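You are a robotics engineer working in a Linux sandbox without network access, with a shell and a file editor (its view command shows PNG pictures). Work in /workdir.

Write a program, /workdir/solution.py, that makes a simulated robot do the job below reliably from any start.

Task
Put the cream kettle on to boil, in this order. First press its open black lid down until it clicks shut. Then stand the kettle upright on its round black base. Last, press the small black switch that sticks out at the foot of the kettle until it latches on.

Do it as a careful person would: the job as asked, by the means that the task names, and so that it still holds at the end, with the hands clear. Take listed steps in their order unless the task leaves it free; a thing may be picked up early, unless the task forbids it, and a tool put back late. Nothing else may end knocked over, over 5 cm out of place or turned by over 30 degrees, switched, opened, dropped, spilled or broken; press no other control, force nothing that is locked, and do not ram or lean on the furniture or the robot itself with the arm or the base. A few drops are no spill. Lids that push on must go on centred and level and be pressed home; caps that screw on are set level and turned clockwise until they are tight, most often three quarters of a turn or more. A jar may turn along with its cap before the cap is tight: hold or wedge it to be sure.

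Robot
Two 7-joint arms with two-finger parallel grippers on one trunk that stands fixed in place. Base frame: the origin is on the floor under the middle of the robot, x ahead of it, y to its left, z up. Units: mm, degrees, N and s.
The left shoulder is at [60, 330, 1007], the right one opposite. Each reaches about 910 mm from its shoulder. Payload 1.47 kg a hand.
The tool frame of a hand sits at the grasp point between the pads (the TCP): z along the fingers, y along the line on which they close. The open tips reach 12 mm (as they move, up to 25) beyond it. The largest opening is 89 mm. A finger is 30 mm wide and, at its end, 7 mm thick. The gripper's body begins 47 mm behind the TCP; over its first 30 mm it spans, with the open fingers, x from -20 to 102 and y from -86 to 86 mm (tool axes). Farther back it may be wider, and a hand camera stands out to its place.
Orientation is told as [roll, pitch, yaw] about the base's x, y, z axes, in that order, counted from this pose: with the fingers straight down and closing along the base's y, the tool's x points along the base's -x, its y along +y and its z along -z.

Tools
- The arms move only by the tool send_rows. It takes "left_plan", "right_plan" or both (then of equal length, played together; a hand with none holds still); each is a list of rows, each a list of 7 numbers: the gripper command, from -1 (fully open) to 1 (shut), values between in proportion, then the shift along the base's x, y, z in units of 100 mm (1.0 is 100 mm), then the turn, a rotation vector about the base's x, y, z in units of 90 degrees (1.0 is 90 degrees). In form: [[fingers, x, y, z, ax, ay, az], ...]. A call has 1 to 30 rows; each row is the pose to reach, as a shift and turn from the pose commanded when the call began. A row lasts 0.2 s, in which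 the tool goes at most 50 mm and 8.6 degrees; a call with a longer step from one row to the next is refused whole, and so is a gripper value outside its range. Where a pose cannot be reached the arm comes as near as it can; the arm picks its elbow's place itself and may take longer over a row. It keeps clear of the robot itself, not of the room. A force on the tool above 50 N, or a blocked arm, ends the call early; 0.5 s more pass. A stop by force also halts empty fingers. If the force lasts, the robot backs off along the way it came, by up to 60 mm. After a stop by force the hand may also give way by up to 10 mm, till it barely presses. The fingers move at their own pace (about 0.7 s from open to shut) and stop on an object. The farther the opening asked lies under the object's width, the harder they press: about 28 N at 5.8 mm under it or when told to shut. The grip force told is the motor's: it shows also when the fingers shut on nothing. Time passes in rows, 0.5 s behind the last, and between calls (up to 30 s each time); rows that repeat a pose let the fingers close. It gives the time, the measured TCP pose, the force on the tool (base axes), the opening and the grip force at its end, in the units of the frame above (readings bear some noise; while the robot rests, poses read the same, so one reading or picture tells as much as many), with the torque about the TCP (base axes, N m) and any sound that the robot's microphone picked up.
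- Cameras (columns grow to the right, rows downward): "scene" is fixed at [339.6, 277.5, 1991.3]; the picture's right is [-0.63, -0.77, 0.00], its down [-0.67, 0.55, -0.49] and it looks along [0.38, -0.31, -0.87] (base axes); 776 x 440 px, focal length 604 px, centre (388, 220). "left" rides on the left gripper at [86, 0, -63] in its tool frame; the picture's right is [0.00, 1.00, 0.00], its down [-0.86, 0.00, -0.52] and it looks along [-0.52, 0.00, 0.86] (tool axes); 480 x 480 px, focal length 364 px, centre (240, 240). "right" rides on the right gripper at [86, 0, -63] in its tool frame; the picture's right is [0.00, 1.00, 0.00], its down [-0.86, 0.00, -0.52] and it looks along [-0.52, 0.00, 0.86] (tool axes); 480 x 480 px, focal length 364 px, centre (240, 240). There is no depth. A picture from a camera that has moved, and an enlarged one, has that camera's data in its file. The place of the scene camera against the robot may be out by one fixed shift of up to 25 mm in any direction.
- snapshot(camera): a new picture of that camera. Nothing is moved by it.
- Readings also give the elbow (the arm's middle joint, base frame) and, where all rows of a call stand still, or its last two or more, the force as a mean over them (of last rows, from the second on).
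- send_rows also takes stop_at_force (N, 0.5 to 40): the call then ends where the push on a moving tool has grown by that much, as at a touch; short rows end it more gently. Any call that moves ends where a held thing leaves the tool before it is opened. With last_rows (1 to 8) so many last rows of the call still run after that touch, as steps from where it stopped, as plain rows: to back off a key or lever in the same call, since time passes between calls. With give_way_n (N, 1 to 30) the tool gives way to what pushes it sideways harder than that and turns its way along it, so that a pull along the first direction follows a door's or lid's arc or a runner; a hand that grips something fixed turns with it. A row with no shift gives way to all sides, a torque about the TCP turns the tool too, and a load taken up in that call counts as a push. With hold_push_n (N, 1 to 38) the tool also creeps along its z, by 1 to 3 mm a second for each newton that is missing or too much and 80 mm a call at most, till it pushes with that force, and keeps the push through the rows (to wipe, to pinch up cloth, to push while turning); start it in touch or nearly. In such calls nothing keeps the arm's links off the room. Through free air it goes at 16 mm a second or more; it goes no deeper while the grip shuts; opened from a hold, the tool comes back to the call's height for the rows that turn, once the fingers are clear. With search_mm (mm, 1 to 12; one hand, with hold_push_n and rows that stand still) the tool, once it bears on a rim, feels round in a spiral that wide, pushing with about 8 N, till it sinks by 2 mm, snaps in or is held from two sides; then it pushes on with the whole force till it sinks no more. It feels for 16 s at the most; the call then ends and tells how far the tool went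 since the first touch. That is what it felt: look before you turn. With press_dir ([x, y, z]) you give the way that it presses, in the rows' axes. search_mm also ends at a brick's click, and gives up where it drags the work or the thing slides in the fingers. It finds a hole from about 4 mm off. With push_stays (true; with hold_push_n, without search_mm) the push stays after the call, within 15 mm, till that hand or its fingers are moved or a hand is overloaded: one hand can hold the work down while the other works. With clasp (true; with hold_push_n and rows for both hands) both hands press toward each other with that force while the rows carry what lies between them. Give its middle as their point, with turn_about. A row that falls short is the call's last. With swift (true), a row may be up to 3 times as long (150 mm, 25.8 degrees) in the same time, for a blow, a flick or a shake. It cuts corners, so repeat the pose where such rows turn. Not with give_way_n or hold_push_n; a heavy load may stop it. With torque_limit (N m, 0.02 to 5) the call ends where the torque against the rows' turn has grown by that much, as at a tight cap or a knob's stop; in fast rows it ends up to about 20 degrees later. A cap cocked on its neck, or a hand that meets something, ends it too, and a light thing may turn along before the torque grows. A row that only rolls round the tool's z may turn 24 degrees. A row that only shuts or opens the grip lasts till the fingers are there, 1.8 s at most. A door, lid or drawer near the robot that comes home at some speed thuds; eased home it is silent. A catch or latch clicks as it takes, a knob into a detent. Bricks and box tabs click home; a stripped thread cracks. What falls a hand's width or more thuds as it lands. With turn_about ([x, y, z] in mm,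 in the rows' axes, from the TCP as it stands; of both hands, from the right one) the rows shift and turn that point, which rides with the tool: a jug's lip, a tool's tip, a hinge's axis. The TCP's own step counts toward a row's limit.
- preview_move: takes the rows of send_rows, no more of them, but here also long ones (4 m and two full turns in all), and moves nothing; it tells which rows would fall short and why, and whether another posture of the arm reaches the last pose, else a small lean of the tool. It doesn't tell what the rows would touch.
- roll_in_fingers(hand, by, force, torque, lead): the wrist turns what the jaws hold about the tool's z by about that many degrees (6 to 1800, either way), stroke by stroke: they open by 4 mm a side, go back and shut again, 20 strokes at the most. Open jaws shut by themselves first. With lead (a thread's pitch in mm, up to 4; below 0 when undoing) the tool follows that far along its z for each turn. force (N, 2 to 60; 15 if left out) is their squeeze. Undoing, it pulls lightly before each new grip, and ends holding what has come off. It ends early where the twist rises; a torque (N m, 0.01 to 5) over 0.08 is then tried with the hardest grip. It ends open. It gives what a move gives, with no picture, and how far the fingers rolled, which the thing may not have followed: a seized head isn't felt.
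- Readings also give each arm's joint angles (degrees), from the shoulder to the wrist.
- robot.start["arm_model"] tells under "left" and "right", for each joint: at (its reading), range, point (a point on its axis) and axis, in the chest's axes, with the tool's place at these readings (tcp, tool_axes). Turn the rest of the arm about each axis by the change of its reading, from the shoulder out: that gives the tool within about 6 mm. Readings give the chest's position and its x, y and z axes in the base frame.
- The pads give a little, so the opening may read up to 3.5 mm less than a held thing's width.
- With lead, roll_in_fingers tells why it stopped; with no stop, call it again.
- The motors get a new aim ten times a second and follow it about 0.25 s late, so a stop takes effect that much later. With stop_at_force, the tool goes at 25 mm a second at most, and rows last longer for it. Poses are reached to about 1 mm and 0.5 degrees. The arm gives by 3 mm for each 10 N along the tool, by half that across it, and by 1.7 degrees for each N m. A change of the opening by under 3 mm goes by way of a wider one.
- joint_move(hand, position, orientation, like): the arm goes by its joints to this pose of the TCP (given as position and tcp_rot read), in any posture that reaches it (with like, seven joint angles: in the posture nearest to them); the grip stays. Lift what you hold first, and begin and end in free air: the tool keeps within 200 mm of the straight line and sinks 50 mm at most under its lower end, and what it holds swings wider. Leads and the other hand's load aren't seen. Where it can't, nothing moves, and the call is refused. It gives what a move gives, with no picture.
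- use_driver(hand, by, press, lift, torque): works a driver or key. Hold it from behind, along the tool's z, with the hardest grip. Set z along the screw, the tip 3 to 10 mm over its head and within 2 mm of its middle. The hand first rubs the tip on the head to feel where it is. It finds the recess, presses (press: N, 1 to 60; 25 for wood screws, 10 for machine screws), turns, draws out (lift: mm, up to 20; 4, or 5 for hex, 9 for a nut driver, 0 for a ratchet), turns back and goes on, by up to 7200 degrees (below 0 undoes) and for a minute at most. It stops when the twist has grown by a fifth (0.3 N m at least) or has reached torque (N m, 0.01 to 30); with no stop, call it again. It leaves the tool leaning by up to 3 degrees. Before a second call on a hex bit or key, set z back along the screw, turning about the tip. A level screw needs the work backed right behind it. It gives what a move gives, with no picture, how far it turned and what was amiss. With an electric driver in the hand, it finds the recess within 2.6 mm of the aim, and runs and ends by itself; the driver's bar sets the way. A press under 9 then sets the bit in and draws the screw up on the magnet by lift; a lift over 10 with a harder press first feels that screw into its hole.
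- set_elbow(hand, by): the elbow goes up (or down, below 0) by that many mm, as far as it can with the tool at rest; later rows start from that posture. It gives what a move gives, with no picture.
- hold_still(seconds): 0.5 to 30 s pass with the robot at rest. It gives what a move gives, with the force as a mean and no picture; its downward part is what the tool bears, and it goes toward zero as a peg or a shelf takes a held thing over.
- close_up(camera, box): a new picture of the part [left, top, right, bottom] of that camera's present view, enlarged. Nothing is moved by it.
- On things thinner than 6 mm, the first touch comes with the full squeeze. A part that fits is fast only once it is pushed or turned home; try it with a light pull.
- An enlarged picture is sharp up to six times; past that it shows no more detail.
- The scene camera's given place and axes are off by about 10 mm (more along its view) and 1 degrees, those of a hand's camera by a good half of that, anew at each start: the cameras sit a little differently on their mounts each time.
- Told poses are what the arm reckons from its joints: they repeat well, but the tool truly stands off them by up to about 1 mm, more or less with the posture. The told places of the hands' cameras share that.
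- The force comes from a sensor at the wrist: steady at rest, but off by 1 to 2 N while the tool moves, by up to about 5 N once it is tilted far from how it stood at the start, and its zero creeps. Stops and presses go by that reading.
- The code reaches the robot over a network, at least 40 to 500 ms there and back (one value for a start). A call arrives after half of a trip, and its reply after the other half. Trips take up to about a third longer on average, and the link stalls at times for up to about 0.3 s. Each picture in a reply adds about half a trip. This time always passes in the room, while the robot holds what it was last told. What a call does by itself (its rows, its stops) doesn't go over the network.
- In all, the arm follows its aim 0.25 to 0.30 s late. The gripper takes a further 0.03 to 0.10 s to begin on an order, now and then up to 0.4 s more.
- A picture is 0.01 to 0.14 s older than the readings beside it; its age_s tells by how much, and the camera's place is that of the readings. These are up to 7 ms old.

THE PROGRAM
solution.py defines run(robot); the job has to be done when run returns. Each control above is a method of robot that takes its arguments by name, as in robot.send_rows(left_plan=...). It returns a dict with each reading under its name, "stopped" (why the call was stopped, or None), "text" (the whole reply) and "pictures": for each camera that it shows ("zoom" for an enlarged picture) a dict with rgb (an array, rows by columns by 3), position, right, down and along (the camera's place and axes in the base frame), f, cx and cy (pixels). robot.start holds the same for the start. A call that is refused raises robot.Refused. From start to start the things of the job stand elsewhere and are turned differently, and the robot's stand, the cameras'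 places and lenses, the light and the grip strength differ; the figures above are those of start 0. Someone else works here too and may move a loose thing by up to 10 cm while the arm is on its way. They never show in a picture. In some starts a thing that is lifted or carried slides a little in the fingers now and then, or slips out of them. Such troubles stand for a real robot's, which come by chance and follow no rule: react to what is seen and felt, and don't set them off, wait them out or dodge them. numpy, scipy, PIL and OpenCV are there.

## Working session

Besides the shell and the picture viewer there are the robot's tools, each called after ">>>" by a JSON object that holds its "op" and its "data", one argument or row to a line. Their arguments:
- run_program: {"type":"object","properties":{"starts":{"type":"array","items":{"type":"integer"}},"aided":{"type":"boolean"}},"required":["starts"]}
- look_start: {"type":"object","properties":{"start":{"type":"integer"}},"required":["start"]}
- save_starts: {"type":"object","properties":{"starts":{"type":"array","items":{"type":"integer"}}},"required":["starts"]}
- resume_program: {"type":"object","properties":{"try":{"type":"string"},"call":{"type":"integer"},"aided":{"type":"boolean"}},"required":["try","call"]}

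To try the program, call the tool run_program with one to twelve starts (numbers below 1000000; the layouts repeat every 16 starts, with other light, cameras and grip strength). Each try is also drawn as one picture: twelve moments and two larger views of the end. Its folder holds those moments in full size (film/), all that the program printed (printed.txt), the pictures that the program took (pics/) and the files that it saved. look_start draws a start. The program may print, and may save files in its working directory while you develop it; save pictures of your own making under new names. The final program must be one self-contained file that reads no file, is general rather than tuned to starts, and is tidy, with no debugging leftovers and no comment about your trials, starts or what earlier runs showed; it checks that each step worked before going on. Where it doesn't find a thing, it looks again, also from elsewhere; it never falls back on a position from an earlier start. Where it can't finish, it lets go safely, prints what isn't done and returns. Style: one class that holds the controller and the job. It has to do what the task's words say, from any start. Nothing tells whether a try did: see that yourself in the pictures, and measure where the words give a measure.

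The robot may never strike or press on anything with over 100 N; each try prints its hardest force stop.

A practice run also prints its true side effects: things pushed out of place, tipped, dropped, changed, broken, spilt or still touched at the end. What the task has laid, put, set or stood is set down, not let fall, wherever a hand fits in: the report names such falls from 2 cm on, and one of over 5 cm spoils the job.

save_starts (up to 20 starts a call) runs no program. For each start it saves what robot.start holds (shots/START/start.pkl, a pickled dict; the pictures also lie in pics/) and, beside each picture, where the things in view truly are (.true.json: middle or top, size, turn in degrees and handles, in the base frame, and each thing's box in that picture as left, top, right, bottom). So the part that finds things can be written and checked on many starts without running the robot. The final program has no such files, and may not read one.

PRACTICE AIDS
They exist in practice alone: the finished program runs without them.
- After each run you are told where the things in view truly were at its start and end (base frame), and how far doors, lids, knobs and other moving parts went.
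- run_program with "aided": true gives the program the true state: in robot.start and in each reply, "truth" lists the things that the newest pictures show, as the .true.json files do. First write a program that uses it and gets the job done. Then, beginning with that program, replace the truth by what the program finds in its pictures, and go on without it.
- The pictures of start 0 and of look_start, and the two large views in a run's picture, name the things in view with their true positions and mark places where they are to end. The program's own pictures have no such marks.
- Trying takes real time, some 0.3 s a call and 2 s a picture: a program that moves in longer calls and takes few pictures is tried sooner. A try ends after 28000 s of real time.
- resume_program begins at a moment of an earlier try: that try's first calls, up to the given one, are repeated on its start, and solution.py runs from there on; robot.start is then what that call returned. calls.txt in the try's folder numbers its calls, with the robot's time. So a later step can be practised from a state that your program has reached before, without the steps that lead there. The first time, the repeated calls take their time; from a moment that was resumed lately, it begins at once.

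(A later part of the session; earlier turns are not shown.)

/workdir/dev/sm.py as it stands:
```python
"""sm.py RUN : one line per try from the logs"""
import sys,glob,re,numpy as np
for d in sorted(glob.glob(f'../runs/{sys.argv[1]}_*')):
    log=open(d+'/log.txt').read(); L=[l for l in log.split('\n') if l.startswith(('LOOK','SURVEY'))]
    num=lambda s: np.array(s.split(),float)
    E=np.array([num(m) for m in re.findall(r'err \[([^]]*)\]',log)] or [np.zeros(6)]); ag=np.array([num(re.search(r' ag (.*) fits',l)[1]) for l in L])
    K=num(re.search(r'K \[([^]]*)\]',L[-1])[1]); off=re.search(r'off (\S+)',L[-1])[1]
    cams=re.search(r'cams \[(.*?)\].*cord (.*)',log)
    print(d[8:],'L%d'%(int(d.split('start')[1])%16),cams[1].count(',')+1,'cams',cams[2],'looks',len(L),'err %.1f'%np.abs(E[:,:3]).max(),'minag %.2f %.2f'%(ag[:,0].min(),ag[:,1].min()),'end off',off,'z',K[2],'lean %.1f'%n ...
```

```bash
cd /workdir/dev && cat lg.sh && python sm.py 044 | cut -c1-220 && ./lg.sh 044_start169602 . 200 | tail -80
```

```text
#!/bin/bash
# lg.sh run_dir [from-pattern] : compact log
sed 's/\. / /g; s/\.\]/]/g; s/ mug .*//; s/ dB .*//; s/, / /g; s/the force on the tool changed by as much.*/force/; s/ true -.*//; s/ w \([0-9.]*\) [0-9.]*/ w \1/' /workdir/runs/$1/log.txt | awk -v pat="${2:-.}" '$0~pat{p=1} p' | cut -c1-${3:-170}
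044_start161604 L4 3 cams False [4, 3, 1] looks 27 err 0.0 minag 0.86 0.51 end off 3.3 z 925.2 lean 0.3 shoves 3 glides 5 held [58, 59] ['Setback: the right hand touched something on its way in']
044_start163214 L14 3 cams False [2, 2, 1] looks 18 err 0.0 minag 0.85 0.37 end off 4.5 z 925.8 lean 0.5 shoves 1 glides 5 held [56, 57, 58] 
044_start164805 L5 3 cams False [3, 1, 1] looks 18 err 0.0 minag 0.87 0.80 end off 3.4 z 925.1 lean 0.2 shoves 1 glides 5 held [59] 
044_start166411 L11 3 cams False [6, 2, 2] looks 19 err 0.0 minag 0.85 0.66 end off 1.6 z 925.9 lean 0.5 shoves 1 glides 3 held [58] 
044_start168015 L15 3 cams False [2, 1, 1] looks 22 err 0.0 minag 0.81 0.64 end off 2.3 z 925.7 lean 0.5 shoves 1 glides 8 held [58, 59] 
044_start169602 L2 3 cams False [4, 3, 2] looks 27 err 0.0 minag 0.83 0.72 end off 2.0 z 925.8 lean 0.4 shoves 0 glides 7 held [57, 58] ['Setback: the carry was stopped', 'Setback: the carry was stopped']
044_start171210 L10 3 cams False [2, 1, 1] looks 15 err 0.0 minag 0.92 0.82 end off 5.2 z 925.9 lean 0.4 shoves 0 glides 5 held [57, 58] 
044_start172812 L12 3 cams False [16, 1, 1] looks 15 err 0.0 minag 0.84 0.38 end off 3.8 z 925.2 lean 0.1 shoves 0 glides 5 held [60] 
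044_start174408 L8 3 cams False [50, 3, 0] looks 15 err 0.0 minag 0.83 0.33 end off 2.7 z 925.7 lean 0.1 shoves 0 glides 5 held [58] 
044_start7062 L6 3 cams False [4, 3, 2] looks 18 err 0.0 minag 0.82 0.57 end off 2.6 z 925.6 lean 0.4 shoves 1 glides 5 held [58] 
42 pick_up r t 104.3 [647 -86 1015] F [-0.3 0.2 2.4] w 79.9
43 set_width r t 106.1 [647 -86 1014] F [-0.3 0.6 1.9] w 68.0
44 pick_up r t 107.6 [647 -85 1026] F [-0.6 0.4 2.2] w 68.0
45 set_width r t 109.8 [647 -86 1026] F [0.8 0.5 3.2] w 56.4 gap 100 agil 112 tq 23.2
46 pick_up r t 112.7 [647 -82 1038] F [-0.5 0.4 -12.1] w 56.4 gap 118 agil 112 tq 23.5
LOOK 6 K [712.8 13.2 914.4 -1.1 3.6 -132.5] [-0.3 2.7] off 303.7 ag 0.90 0.85 0.82 0.91 0.93 fits 1
50 glide r t 119.5 [640 -78 1040] F [-0.3 0.7 -11.8] w 56.8 gap 115 agil 112 tq 22.6 ['stopped in row 3 (right hand): the arm was blocked; the commanded pose is n']
Setback: the carry was stopped
51 put_down r t 122.1 [639 -78 1032] F [-0.3 0.7 -6.6] w 56.4 gap 100 agil 111 tq 22.3 ['stopped in row 9 (right hand): force
52 put_down r t 123.2 [639 -78 1031] F [-2.6 1.4 -0.6] w 56.4 gap 101 agil 111 tq 22.3
53 set_width r t 125.9 [638 -79 1028] F [-1.6 -0.3 -5.2] w 67.3
LOOK 7 K [715.8 12.6 909.9 -0 0 -134.7] [-0.3 1.4] off 301.2 ag 0.83 0.76 0.85 0.70 0.93 fits 1
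57 put_down r t 130.6 [635 -79 1019] F [-0.6 0.2 2.4] w 68.3
58 set_width r t 132.7 [635 -79 1018] F [-0.2 0.2 1.9] w 79.9
59 withdraw r t 137.5 [563 -38 1054] F [-0.5 0.5 2.1] w 80.5
LOOK 8 K [716.6 13 909.9 -0 0 -134.5] [-0.3 0.3] off 300.8 ag 0.94 0.94 0.85 0.86 0.86 fits 1
PLAN bring_to_base right [-75 23 -31] [117 84 -101 114 35 43 91] [46 78 -82 59 38 29 83] gap 54 agil 66 tq 45.3
64 set_width r t 146.1 [550 -32 1057] F [-0.5 0.5 2.2] w 88.8
LOOK 9 K [716.2 13 910 0 0 -134.5] [-0.3 1] off 301.0 ag 0.95 0.94 0.85 0.91 0.83 fits 1
68 pick_up r t 152.9 [595 -56 1036] F [-0.4 0.6 2.4] w 88.8
LOOK 10 K [716.2 12.8 909.9 -0 0 -134.5] [-0.3 0.6] off 301.0 ag 0.92 0.93 0.85 0.79 0.90 fits 1
72 set_width r t 157.8 [595 -56 1036] F [-0.7 0.4 2.0] w 79.9
73 pick_up r t 161.1 [639 -81 1014] F [-1.1 0.4 1.9] w 79.9
LOOK 11 K [716.3 12.2 909.8 -0 0 -134.5] [-0.3 0.9] off 300.8 ag 0.86 0.81 0.85 0.71 0.93 fits 1
77 pick_up r t 165.5 [639 -82 1014] F [-0.7 0.1 2.1] w 79.9
78 set_width r t 167.2 [639 -82 1014] F [-0.6 0.5 1.8] w 68.0
79 pick_up r t 168.7 [638 -82 1026] F [-0.5 0.4 1.9] w 68.0
80 set_width r t 171.2 [638 -82 1026] F [-0.8 0.0 2.4] w 56.8 gap 100 agil 113 tq 22.4
81 pick_up r t 174.1 [638 -77 1038] F [-0.7 0.2 -11.7] w 57.1 gap 117 agil 113 tq 22.7
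LOOK 12 K [707.2 20.4 918.5 0.6 2.4 -132.7] [-0.7 2] off 312.3 ag 0.92 0.86 0.83 0.93 0.93 fits 1
85 glide r t 179.9 [633 -72 1041] F [-0.5 0.5 -11.9] w 57.1 gap 116 agil 113 tq 22.5 ['stopped in row 3 (right hand): the arm was blocked; the commanded pose is n']
Setback: the carry was stopped
86 put_down r t 183.0 [634 -72 1027] F [-0.8 1.4 -5.7] w 57.1 gap 100 agil 113 tq 22.3 ['stopped in row 11 (right hand): force
87 put_down r t 184.1 [634 -72 1027] F [-0.7 0.6 0.8] w 57.1 gap 99 agil 113 tq 22.3
88 set_width r t 186.3 [634 -72 1027] F [-0.6 0.7 2.4] w 68.0
LOOK 13 K [706.5 26.1 909.8 -0 0 -131.6] [-0.4 1.6] off 316.4 ag 0.85 0.72 0.85 0.84 0.91 fits 1
92 put_down r t 190.8 [630 -70 1014] F [-0.8 0.1 1.9] w 68.0
93 set_width r t 192.5 [630 -70 1013] F [-0.7 0.4 2.4] w 79.9
94 withdraw r t 197.2 [558 -30 1049] F [-0.7 0.5 1.8] w 79.9
LOOK 14 K [706.7 26.4 909.9 -0 0 -131.7] [-0.4 0.2] off 316.6 ag 0.95 0.94 0.85 0.94 0.84 fits 1
PLAN bring_to_base right [-75 23 -31] [120 82 -100 116 35 40 90] [46 78 -81 59 37 28 84] gap 53 agil 67 tq 45.2
99 set_width r t 206.4 [544 -25 1058] F [-0.8 0.3 2.2] w 88.8
LOOK 15 K [706.4 26.5 909.9 -0 0 -131.6] [-0.3 0.8] off 316.7 ag 0.95 0.94 0.85 0.95 0.84 fits 1
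103 pick_up r t 213.3 [589 -49 1036] F [-0.9 0.4 2.4] w 88.8
LOOK 16 K [706.6 26.3 909.9 -0 0 -131.6] [-0.4 1.2] off 316.7 ag 0.93 0.94 0.85 0.86 0.91 fits 1
107 set_width r t 218.3 [589 -49 1036] F [-0.7 0.1 2.3] w 79.9
108 pick_up r t 221.6 [633 -72 1014] F [-0.7 0.2 2.1] w 79.9
LOOK 17 K [706.6 26 909.8 -0 0 -131.7] [-0.5 0.4] off 316.5 ag 0.85 0.77 0.85 0.75 0.91 fits 1
112 pick_up r t 225.8 [634 -71 1014] F [-0.7 0.4 2.3] w 79.9
113 set_width r t 227.5 [634 -71 1014] F [-0.8 0.2 2.2] w 68.0
114 pick_up r t 229.1 [634 -71 1026] F [-0.7 0.3 2.2] w 68.0
115 set_width r t 231.3 [634 -72 1026] F [-0.1 0.7 2.7] w 57.1 gap 99 agil 112 tq 21.8
116 pick_up r t 235.1 [634 -72 1062] F [-0.5 0.0 -11.9] w 57.1 gap 134 agil 113 tq 21.7
LOOK 18 K [695.6 35.2 944.4 1.3 1.4 -127.4] [-0 2.1] off 330.7 ag 0.93 0.88 0.82 0.93 0.91 fits 1
120 glide r t 240.5 [634 -72 1064] F [-0.9 0.1 -11.7] w 57.1 gap 136 agil 113 tq 21.6
121 glide r t 243.6 [732 -138 1064] F [-0.7 0.1 -11.2] w 57.1 gap 133 agil 105 tq 27.8
LOOK 19 K [792.5 -33 944 3.4 5 -132.9] [0.1 1.7] off 212.1 ag 0.93 0.91 0.76 0.93 0.88 fits 1
125 glide r t 249.1 [721 -128 1051] F [-1.0 0.5 -11.4] w 57.8 gap 102 agil 105 tq 27.1
126 glide r t 254.1 [882 -240 1083] F [-0.5 0.8 -11.2] w 57.1 gap 81 agil 60 tq 45.7
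LOOK 20 K [964.1 -148.5 962.3 1.6 0.2 -140] [-0.2 5] off 5.5 ag 0.92 0.84 0.86 0.67 0.89 fits 1
130 glide r t 259.5 [886 -245 1058] F [-0.4 0.3 -10.9] w 57.1 gap 64 agil 62 tq 45.7
LOOK 21 K [967.6 -151.3 937.4 1.8 0.3 -140] [-0.2 5.3] off 1.1 ag 0.94 0.86 0.86 0.79 0.84 fits 1
134 put_down r t 265.2 [885 -244 1047] F [-1.5 0.3 -5.9] w 57.1 gap 55 agil 65 tq 45.4 ['stopped in row 9 (right hand): force
135 put_down r t 266.3 [885 -244 1046] F [-2.8 0.2 0.0] w 57.1 gap 54 agil 66 tq 45.2
136 set_width r t 268.5 [885 -244 1045] F [1.3 0.9 -1.4] w 67.7
LOOK 22 K [967 -153.7 925.4 -0.1 -0.2 -139.1] [-0.2 2.9] off 1.2 ag 0.93 0.85 0.86 0.84 0.88 fits 1
140 put_down r t 273.9 [883 -242 1026] F [-0.7 0.0 2.6] w 68.0
141 set_width r t 275.6 [883 -242 1026] F [-0.4 0.0 2.8] w 79.9
142 withdraw r t 280.2 [813 -190 1050] F [-0.5 0.0 2.8] w 79.9
LOOK 23 K [966.7 -154.1 926 -0.3 -0.3 -139.3] [-0.2 2.4] off 1.6 ag 0.94 0.93 0.86 0.84 0.93 fits 1
PLAN switch_on right [-11 34 109] [53 38 -44 83 -16 21 51] [45 48 -40 75 -13 17 51] gap 58 agil 82 tq 44.8
148 set_width r t 290.8 [813 -190 1050] F [-0.9 0.2 2.3] w 0.0
LOOK 24 K [966 -153.3 925.8 -0.4 -0.1 -139.3] [-0.1 2.6] off 2.1 ag 0.97 0.98 0.85 0.80 0.91 fits 1
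155 switch_on r t 305.9 [847 -112 993] F [-0.5 0.6 1.8] w 0.0
LOOK 25 K [966 -152.9 925.9 -0.4 -0.2 -139.2] [-0.2 0.4] off 1.7 ag 0.96 0.97 0.85 0.64 0.86 fits 1
159 switch_on r t 312.9 [848 -113 967] F [-2.8 -0.1 10.7] w 0.0 ['heard: click']
160 switch_on r t 314.5 [848 -114 982] F [-0.5 0.5 1.7] w 0.0
161 withdraw r t 321.2 [767 -98 1099] F [-0.9 0.3 1.3] w 0.0
LOOK 26 K [966.3 -153.1 925.8 -0.4 -0.2 -139.4] [-0.1 14.7] off 2.0 ag 0.95 0.97 0.85 0.83 0.93 fits 1
Done: the lid is shut the kettle is on its base and switched on.
```

```bash
cd /workdir/dev && sed -n 1,420p sol.py
```

```text
"""Put the kettle on to boil: shut its lid, stand it on its base, latch its switch.

Kettle and base are found by fitting the outlines of their black parts to the pictures of all
three cameras; the same fit corrects how the cameras sit on their mounts. Every move is chosen
from a set of candidates that are checked against a model of the arms and of the things on the
counter. Lengths are in mm, angles in degrees, and a frame is a 4 x 4 matrix.
"""
from collections import Counter, namedtuple
from functools import partial
from itertools import product

import cv2
import numpy as np
from numpy.linalg import inv, norm
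from scipy.ndimage import map_coordinates
from scipy.spatial.transform import Rotation

X, Y, Z = np.eye(3)
HANDS = ("left", "right")
OTHER = {"left": "right", "right": "left"}
OPEN = 88.8

# The kettle's frame lies in the middle of its foot, with x toward the handle.
COUNTER = 910.0
DISH_FLOOR = 17.0
DISH_RIM = 22.0
LID_OPEN = 82.0
SWITCH_ON = 14.0
SWITCH_SIDE = -60.0
LEVEL = 1.4
KNOB_TOP = np.array([-74.3, 0.0, 27.3])
PADDLE_TOP = np.array([42.0, 0.0, 3.0])
HANDLE = [(58, 180), (97.6, 180.4), (111.5, 174.7), (121.4, 160.1),
          (126.5, 74.3), (122.6, 58), (110.1, 45.4), (74, 35.5)]

# The belief is one vector: errors of the camera mounts, the kettle, its two joints, the base.
MOUNT = {"left": slice(0, 6), "right": slice(6, 12), "scene": slice(12, 18)}
KETTLE = slice(18, 24)
LID, SWITCH = 24, 25
BASE = slice(26, 28)

View = namedtuple("View", "camera rgb frame focal centre balls fingers")
Fit = namedtuple("Fit", "belief covariance tally")
Plan = namedtuple("Plan", "hand path track choice")


def frame(position=(0, 0, 0), turn=(0, 0, 0)):
    """Frames from positions and rotation vectors."""
    position, turn = np.broadcast_arrays(np.asarray(position, float), np.asarray(turn, float))
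    axes = Rotation.from_rotvec(turn.reshape(-1, 3).copy(), degrees=True).as_matrix()
    result = np.zeros(position.shape[:-1] + (4, 4))
    result[..., :3, :3] = axes.reshape(position.shape + (3,))
    result[..., :3, 3] = position
    result[..., 3, 3] = 1
    return result


def aim(position, heading, pitch, roll=0.0):
    """A tool frame that points along a heading, pitched down, its camera on top at roll 0."""
    tilted = frame(position, heading * Z) @ frame(turn=(pitch + 90) * Y)
    return tilted @ frame(turn=(roll + 180) * Z)


def place(frames, points):
    return np.asarray(points) @ np.swapaxes(frames[..., :3, :3], -1, -2) + frames[..., None, :3, 3]


def difference(start, end):
    """The shift and the rotation vector that lead from one frame to another."""
    axes = end[..., :3, :3] @ np.swapaxes(start[..., :3, :3], -1, -2)
    turn = Rotation.from_matrix(axes.reshape(-1, 3, 3)).as_rotvec(degrees=True)
    return end[..., :3, 3] - start[..., :3, 3], turn.reshape(axes.shape[:-1])


def moved(start, shift=(0, 0, 0), turn=(0, 0, 0)):
    """A frame shifted, and turned about its own origin, in the base's axes."""
    return frame(start[:3, 3] + shift, turn) @ frame(-start[:3, 3]) @ start


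def between(frames, stride, swing):
    """Frames in small steps through the given ones, the first included."""
    steps = [frames[0]]
    for start, end in zip(frames, frames[1:]):
        shift, turn = difference(start, end)
        count = int(max(norm(shift) / stride, norm(turn) / swing)) + 1
        share = np.arange(1, count + 1)[:, None] / count
        steps.extend(moved(start, share * shift, share * turn))
    return np.array(steps)


def unit(vectors):
    return vectors / (norm(vectors, axis=-1, keepdims=True) + 1e-9)


def bearing(vector):
    return np.degrees(np.arctan2(vector[1], vector[0]))


def wrapped(angle):
    return (angle + 180) % 360 - 180


def ring(radius, height, count, middle=0.0):
    angle = np.linspace(0, 2 * np.pi, count + 1)
    return np.column_stack([middle + radius * np.cos(angle), radius * np.sin(angle),
                            np.full(count + 1, height)])


# Signed distances to the solids, each in its own frame.

def to_line(u, v, corners):
    corners = np.asarray(corners, float)
    edge = np.diff(corners, axis=0)
    u, v = u[..., None] - corners[:-1, 0], v[..., None] - corners[:-1, 1]
    share = np.clip((u * edge[:, 0] + v * edge[:, 1]) / (edge ** 2).sum(1), 0, 1)
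    return np.sqrt(((u - share * edge[:, 0]) ** 2 + (v - share * edge[:, 1]) ** 2).min(-1))


def to_turned(points, profile):
    radius, height = np.hypot(points[..., 0], points[..., 1]), points[..., 2]
    radii, heights = np.transpose(profile)
    distance = to_line(radius, height, [(0, heights[0]), *profile, (0, heights[-1])])
    inside = radius < np.interp(height, heights, radii, left=0, right=0)
    return np.where(inside, -distance, distance)


def to_box(points, middle, half):
    excess = np.abs(points - middle) - half
    return norm(np.maximum(excess, 0), axis=-1) + np.minimum(excess.max(-1), 0)


def to_tube(points, corners, radius):
    return np.hypot(to_line(points[..., 0], points[..., 2], corners), points[..., 1]) - radius


def to_lid(points):
    profile = [(51, -7), (52, -3), (58, -2.5), (58, 2.6), (35, 8.1), (5, 10.1)]
    plate = np.maximum(to_turned(points + 60.7 * X, profile), -points[..., 0] - 102.3)
    knob = to_turned(points + 74.3 * X, [(1, 10), (1, 22), (7.1, 22.5)]) - 4.7
    return np.minimum(plate, knob)


SOLIDS = {
    "body": lambda p: np.minimum(to_turned(p, [(78.2, 15.3), (78.7, 25), (70.8, 100), (59.6, 196)]),
                                 to_tube(p, [(-52, 160), (-68, 186)], 12)),
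    "foot": lambda p: to_turned(p, [(76.9, 0), (78.2, 15.3)]),
    "handle": lambda p: to_tube(p, HANDLE, 11.2),
    "lid": to_lid,
    "switch": lambda p: np.minimum(to_box(p, (39.1, 0, 0), (11.1, 10.1, 0)),
                                   to_box(p, (14, 0, 0), (13, 2.5, 0))) - 2.9,
    "base": lambda p: to_turned(p, [(89.5, 0), (90.2, DISH_RIM)]),
    "fingers": lambda p: to_box(np.abs(p + 20 * Z), (0, 48.5, 0), (14.2, 3, 30.1)) - 1,
    "mug": lambda p: np.minimum(to_turned(p, [(48, 0), (48, 96)]),
                                to_box(p, (60, 0, 50), (20, 16, 38))),
}
KETTLE_PARTS = ("body", "foot", "handle", "lid", "switch")
WORK_PARTS = (*KETTLE_PARTS, "base")


def wire(corners, radius=0.0, spacing=5.0):
    """Rows of point, tangent and radius along a line whose sides can show as an outline."""
    rows = []
    for start, end in zip(np.array(corners, float), np.array(corners[1:], float)):
        count = max(1, round(norm(end - start) / spacing))
        rows += [[*(start + (end - start) * (i + 0.5) / count), *unit(end - start), radius]
                 for i in range(count)]
    return rows


def lid_edge(radius, height):
    return np.maximum(ring(radius, height, 64, -60.7), (-102.3, -np.inf, -np.inf))


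WIRES = {part: np.array(rows) for part, rows in {
    "foot": wire(ring(76.9, 0, 72)) + wire(ring(78.2, 15.3, 72)),
    "handle": wire([(x, 0, z) for x, z in [(75, 180.2), *HANDLE[1:-1], (90, 39.9)]], 11.2, 4),
    "lid": (wire(lid_edge(58, 2.6)) + wire(lid_edge(58, -2.5)) + wire(lid_edge(51, -7))
            + wire(ring(7.1, 22.5, 16, -74.3), 4.7)),
    "switch": wire([(28, -10.1, 0), (50.2, -10.1, 0), (50.2, 10.1, 0), (28, 10.1, 0)], 2.9, 2.5),
    "base": wire(ring(89.5, 0, 80)) + wire(ring(90.2, DISH_RIM, 80)),
    "fingers": sum((wire([(-14.2, 45.5 * s, -16), (-14.2, 45.5 * s, 10.2), (14.2, 45.4 * s, 10.2),
                          (14.2, 51.5 * s, 10.0), (14.2, 51.5 * s, 0)], 1, 2)
                    for s in (-1, 1)), []),
}.items()}


def kettle_frames(kettle, lid=0.0, switch=0.0):
    hinge = frame((61, 0, 199), lid * Y)
    pivot = frame(turn=SWITCH_SIDE * Z) @ frame((72, 0, 22), switch * Y)
    return dict(body=kettle, foot=kettle, handle=kettle, lid=kettle @ hinge, switch=kettle @ pivot)


def thing_frames(belief):
    x, y, z, lean_x, lean_y, yaw = belief[KETTLE]
    kettle = frame((x, y, z), (lean_x, lean_y, 0)) @ frame(turn=yaw * Z)
    return dict(kettle_frames(kettle, belief[LID], belief[SWITCH]),
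                base=frame((*belief[BASE], COUNTER)))


def distances(frames, points):
    """Distances from points to each of the solids that the frames place."""
    return np.stack([SOLIDS[part]((points - at[:3, 3]) @ at[:3, :3])
                     for part, at in frames.items()], -1)


def first_hits(frames, eye, points):
    """The name of the solid that the ray through each point meets first, or ''."""
    far, way = norm(points - eye, axis=1), unit(points - eye)
    run = np.maximum(far - 350, 20)
    hits = np.full(len(points), "", "U8")
    live = np.arange(len(points))
    while len(live):
        gaps = distances(frames, eye + run[live, None] * way[live])
        gap = gaps.min(1)
        met = gap < 0.1
        hits[live[met]] = np.array(list(frames))[gaps.argmin(1)[met]]
        run[live] += np.maximum(gap, 2)
        live = live[~met & (run[live] < far[live] + 500)]
    return hits


# The hand as a set of balls, in rows of x, y, z, radius and whether the ball is black.

def tip_length(width):
    return np.sqrt(55 ** 2 - (width / 2 - 8.9) ** 2) - 30.6


def finger_balls(width):
    y, z = width / 2, tip_length(width)
    balls = [(x, y + 3.6, z - back, 3.7)
             for x in (-11.8, -4, 4, 11.8) for back in range(3, 42, 6)]
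    balls += [(x, y + 7, z - back, 6.5) for x in (-4, 4) for back in (20, 29, 38)]
    balls += [(x, y + 10, z - 46, 7) for x in (-10, 0, 10)]
    return np.array([(x, side * y, z, r, 1) for x, y, z, r in balls for side in (-1, 1)])


def palm_balls(width):
    y, z = width / 2, tip_length(width)
    links = [(0, y + 18, z - 53, 11), (0, y + 27, z - 62, 10), (0, 0.6 * y + 55, -46 - 0.7 * y, 9),
             (-9, y / 2 + 15, z / 2 - 58, 9), (9, y / 2 + 15, z / 2 - 58, 9)]
    balls = [(x, side * y, z, r, 1) for x, y, z, r in links for side in (-1, 1)]
    balls += [(-42, 0, -107, 25, 1), (90, 0, -78, 24, 1), (58, 0, -112, 14, 1)]
    balls += [(x, y, -64, 16, 0) for x in (-8, 8) for y in (-42, -21, 0, 21, 42)]
    balls += [(0, y, -97, 32, 0) for y in (-28, 0, 28)] + [(0, y, -138, 41, 0) for y in (-15, 15)]
    return np.array(balls + [(0, 0, z, 45, 0) for z in (-180, -220, -262)])


def placed_balls(frames, balls):
    middles = place(frames, balls[:, :3])
    return np.concatenate([middles, np.broadcast_to(balls[:, 3:], middles.shape[:-1] + (2,))], -1)


def hand_balls(tools, width):
    return placed_balls(tools, np.vstack([finger_balls(width), palm_balls(width)]))


def clearance(frames, balls):
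    return (distances(frames, balls[..., :3]).min(-1) - balls[..., 3]).min(-1)


def ball_gap(these, those):
    """The gap between each of these sets of balls and the larger ones of those."""
    these, those = these[..., None, :], those[those[:, 3] > 8]
    apart = norm(these[..., :3] - those[:, :3], axis=-1)
    return (apart - these[..., 3] - those[:, 3]).min((-2, -1))


# Pictures.

def camera_frame(view, belief):
    mount = belief[MOUNT[view.camera]]
    return view.frame @ frame(mount[:3], mount[3:])


def project(view, camera, points):
    local = (points - camera[:3, 3]) @ camera[:3, :3]
    return view.focal * local[..., :2] / np.maximum(local[..., 2:], 1) + view.centre


def behind_robot(view, eye, points):
    """Which points the robot hides, or backs with one of its black parts."""
    middles, radii, black = view.balls[:, :3] - eye, view.balls[:, 3], view.balls[:, 4] > 0
    along = unit(points - eye) @ middles.T
    aside = (middles ** 2).sum(1) - along ** 2
    crossed = (aside < (radii + 2 + 0.012 * along) ** 2) & (along > radii + 15)
    return (crossed & (black | (along < norm(points - eye, axis=1)[:, None]))).any(1)


def outlines(view, belief):
    """For each black part, the points and normals (in its frame) of its outline on light ground."""
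    frames = dict(thing_frames(belief), **view.fingers)
    eye = camera_frame(view, belief)[:3, 3]
    names, points, normals = [], [], []
    for part in frames.keys() & WIRES.keys():
        middle, tangent, radius = np.split(WIRES[part], [3, 6], axis=1)
        middle = place(frames[part], middle)
        side = unit(np.cross(tangent @ frames[part][:3, :3].T, middle - eye))
        names += [part] * 2 * len(side)
        points += [middle + radius * side, middle - radius * side]
        normals += [side, -side]
    names, points, normals = np.array(names), np.vstack(points), np.vstack(normals)
    pixels = project(view, camera_frame(view, belief), points)
    keep = ((pixels > 4) & (pixels < np.array(view.rgb.shape[1::-1]) - 4)).all(1)
    keep &= (names == "fingers") | ~behind_robot(view, eye, points)
    margin = np.maximum(2.5 * norm(points - eye, axis=1, keepdims=True) / view.focal, 2)
    for offset in (0.7, margin, -1.5):
        hits = first_hits(frames, eye, (points + offset * normals)[keep])
        light = (hits == "") | ((hits == "body") & (names[keep] != "lid"))
        keep[keep] = light if np.min(offset) > 0 else hits == names[keep]
    return {part: (place(inv(frames[part]), points[keep & (names == part)]),
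                   normals[keep & (names == part)] @ frames[part][:3, :3])
            for part in sorted(set(names[keep]))}


def find_edges(view, pixels, normals, reach):
    """How far along each normal the picture steps from black to light, and whether it does."""
    steps = np.arange(-reach - 1, reach + 2.6, 0.25)
    across = normals[:, ::-1] * (1, -1)
    spots = (pixels[:, None, None] + steps[:, None, None] * normals[:, None, None]
             + np.array([-1, 0, 1])[:, None] * across[:, None, None] - 0.5)
    red = map_coordinates(view.rgb[..., 0], [spots[..., 1], spots[..., 0]], float,
                          order=1, mode="nearest").mean(2)
    inner, outer, beyond, steps = red[:, :-14], red[:, 8:-6], red[:, 14:], steps[4:-10]
    rise, ground = outer - inner, np.minimum(outer, beyond)
    merit = (ground - inner) * (inner < 0.72 * ground) * np.exp(-0.5 * (steps / reach) ** 2)
    best = merit.argmax(1)[:, None]
    weight = np.maximum(rise - 0.5 * np.take_along_axis(rise, best, 1), 0)
    weight *= np.abs(steps - steps[best]) < 1.3
    blur = 0.2  # blur eats into black things by this many pixels
    return (weight * steps).sum(1) / (weight.sum(1) + 1e-9) + blur, merit.max(1) > 12


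def fit_outlines(views, belief, covariance, reaches):
    """The belief that lays the outlines on the pictures' edges, sought over shrinking reaches.

    The tally gives, for each camera and part, how many outline points lie on an edge, of how many.
    """
    prior, stiffness, belief = belief, inv(covariance), belief.copy()
    for reach in reaches:
        trials = belief + 0.01 * np.vstack([np.zeros(len(belief)), np.eye(len(belief))])
        things = [thing_frames(trial) for trial in trials]
        slopes, misses, weights, scales, tally = [], [], [], [], {}
        for view in views:
            cameras = [camera_frame(view, trial) for trial in trials]
            for part, (points, normals) in outlines(view, belief).items():
                frames = [{**each, **view.fingers}[part] for each in things]
                pixels = np.array([project(view, camera, place(at, points))
                                   for camera, at in zip(cameras, frames)])
                out = project(view, cameras[0], place(frames[0], points + 0.1 * normals))
                out = unit(out - pixels[0])
                size = norm(place(frames[0], points[:1]) - cameras[0][:3, 3]) / view.focal
                span = np.clip(round(reach / size), 3, 30)
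                miss, seen = find_edges(view, pixels[0], out, span)
                noise = np.hypot(0.4, 0.4 / size)
                slopes.append(((pixels[1:] - pixels[0]) * out).sum(-1).T / 0.01)
                misses.append(miss)
                trust = 0.15 if part == "fingers" else 1
                weights.append(trust * seen / noise ** 2 / (2 + len(miss) / 12))
                scales.append(np.full(len(miss), span / 3))
                tally[view.camera, part] = np.sum(seen & (np.abs(miss) < 2.5 * noise)), len(miss)
        if not tally:
            return Fit(prior, covariance, tally)
        slopes, misses, weights, scales = map(np.concatenate, (slopes, misses, weights, scales))
        step = np.zeros(len(belief))
        for widen in (3, 2, 1.5, 1, 1, 1):
            robust = weights / (1 + ((misses - slopes @ step) / (widen * scales)) ** 2) ** 2
            robust /= np.maximum(scales / 2, 1)
            information = stiffness + (slopes.T * robust) @ slopes
            pull = (slopes.T * robust) @ misses + stiffness @ (prior - belief)
            step = np.linalg.solve(information, pull)
        belief += step
    return Fit(belief, inv(information), tally)


def agreement(fit, parts, cameras=MOUNT):
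    """The share of these parts' outline that lies on edges; low where little of it shows."""
    counts = [fit.tally.get(key, (0, 0)) for key in product(cameras, parts)]
    on_edge, total = np.sum(counts, axis=0)
    return on_edge / (total + 4)


def kettle_agreement(fit):
    return min(agreement(fit, KETTLE_PARTS), agreement(fit, ["handle", "switch"]) + 0.1)


def colour_maps(view, belief, known):
    """Evidence from -1 to 1 for each colour; 0 where the robot or a known kettle is in the way."""
    camera = camera_frame(view, belief)
    red, green, blue = cv2.split(cv2.GaussianBlur(view.rgb.astype(np.float32), (0, 0), 1.5) + 1)
    wood = (red > 1.25 * blue) & (red < 1.6 * green) & (red > np.percentile(red, 40))
    wood = wood if wood.any() else red > 0
    black = np.clip((0.5 - red / np.median(red[wood])) / 0.1, -1, 1)
    pale = np.clip((blue / red - np.median((blue / red)[wood]) - 0.08) / 0.05, -1, 1)
    ruddy = np.clip((red / green / np.median((red / green)[wood]) - 1.18) / 0.15, -0.3, 1)
    maps = dict(black=black, light=-black, cream=np.minimum(pale, -black), red=ruddy)
    usable = np.ones(red.shape, np.float32)
    for ball in np.vstack([view.balls, *known]):
        depth = (ball[:3] - camera[:3, 3]) @ camera[:3, 2]
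        if depth > ball[3] + 15:
            middle = tuple(int(v) for v in project(view, camera, ball[:3]))
            cv2.circle(usable, middle, int(1.15 * view.focal * ball[3] / depth) + 2, 0, -1)
    usable[[0, -1]] = usable[:, [0, -1]] = 0
    return {colour: evidence * usable for colour, evidence in maps.items()}


def kettle_pattern(lid):
    """Groups of colour, points and least facing of the camera, by which the kettle is searched."""
    parts = kettle_frames(np.eye(4), lid)
    bar = WIRES["handle"][::4, :3]
    return [("black", place(parts["lid"], np.vstack([ring(38, 3, 9, -60), [(-60, 0, 3)]])), -2),
            ("black", bar, -0.5),
            ("black", place(parts["switch"], ring(5, 0, 3, 38)), -0.3),
            ("light", np.vstack([bar[3:-2] + 30 * Y, bar[3:-2] - 30 * Y]), -0.5),
            ("light", ring(110, 0, 14), -0.2),
            ("cream", np.vstack([ring(76, 45, 14), ring(70, 110, 14), ring(63, 165, 14)]), 0.1),
            ("cream", np.vstack([ring(78, 30, 12), ring(62, 180, 12)]), 0.1)]


BASE_PATTERN = [("black", ring(75, 18, 16), -2), ("black", ring(35, 18, 8), -2),
                ("light", ring(112, 5, 16), -2)]
```

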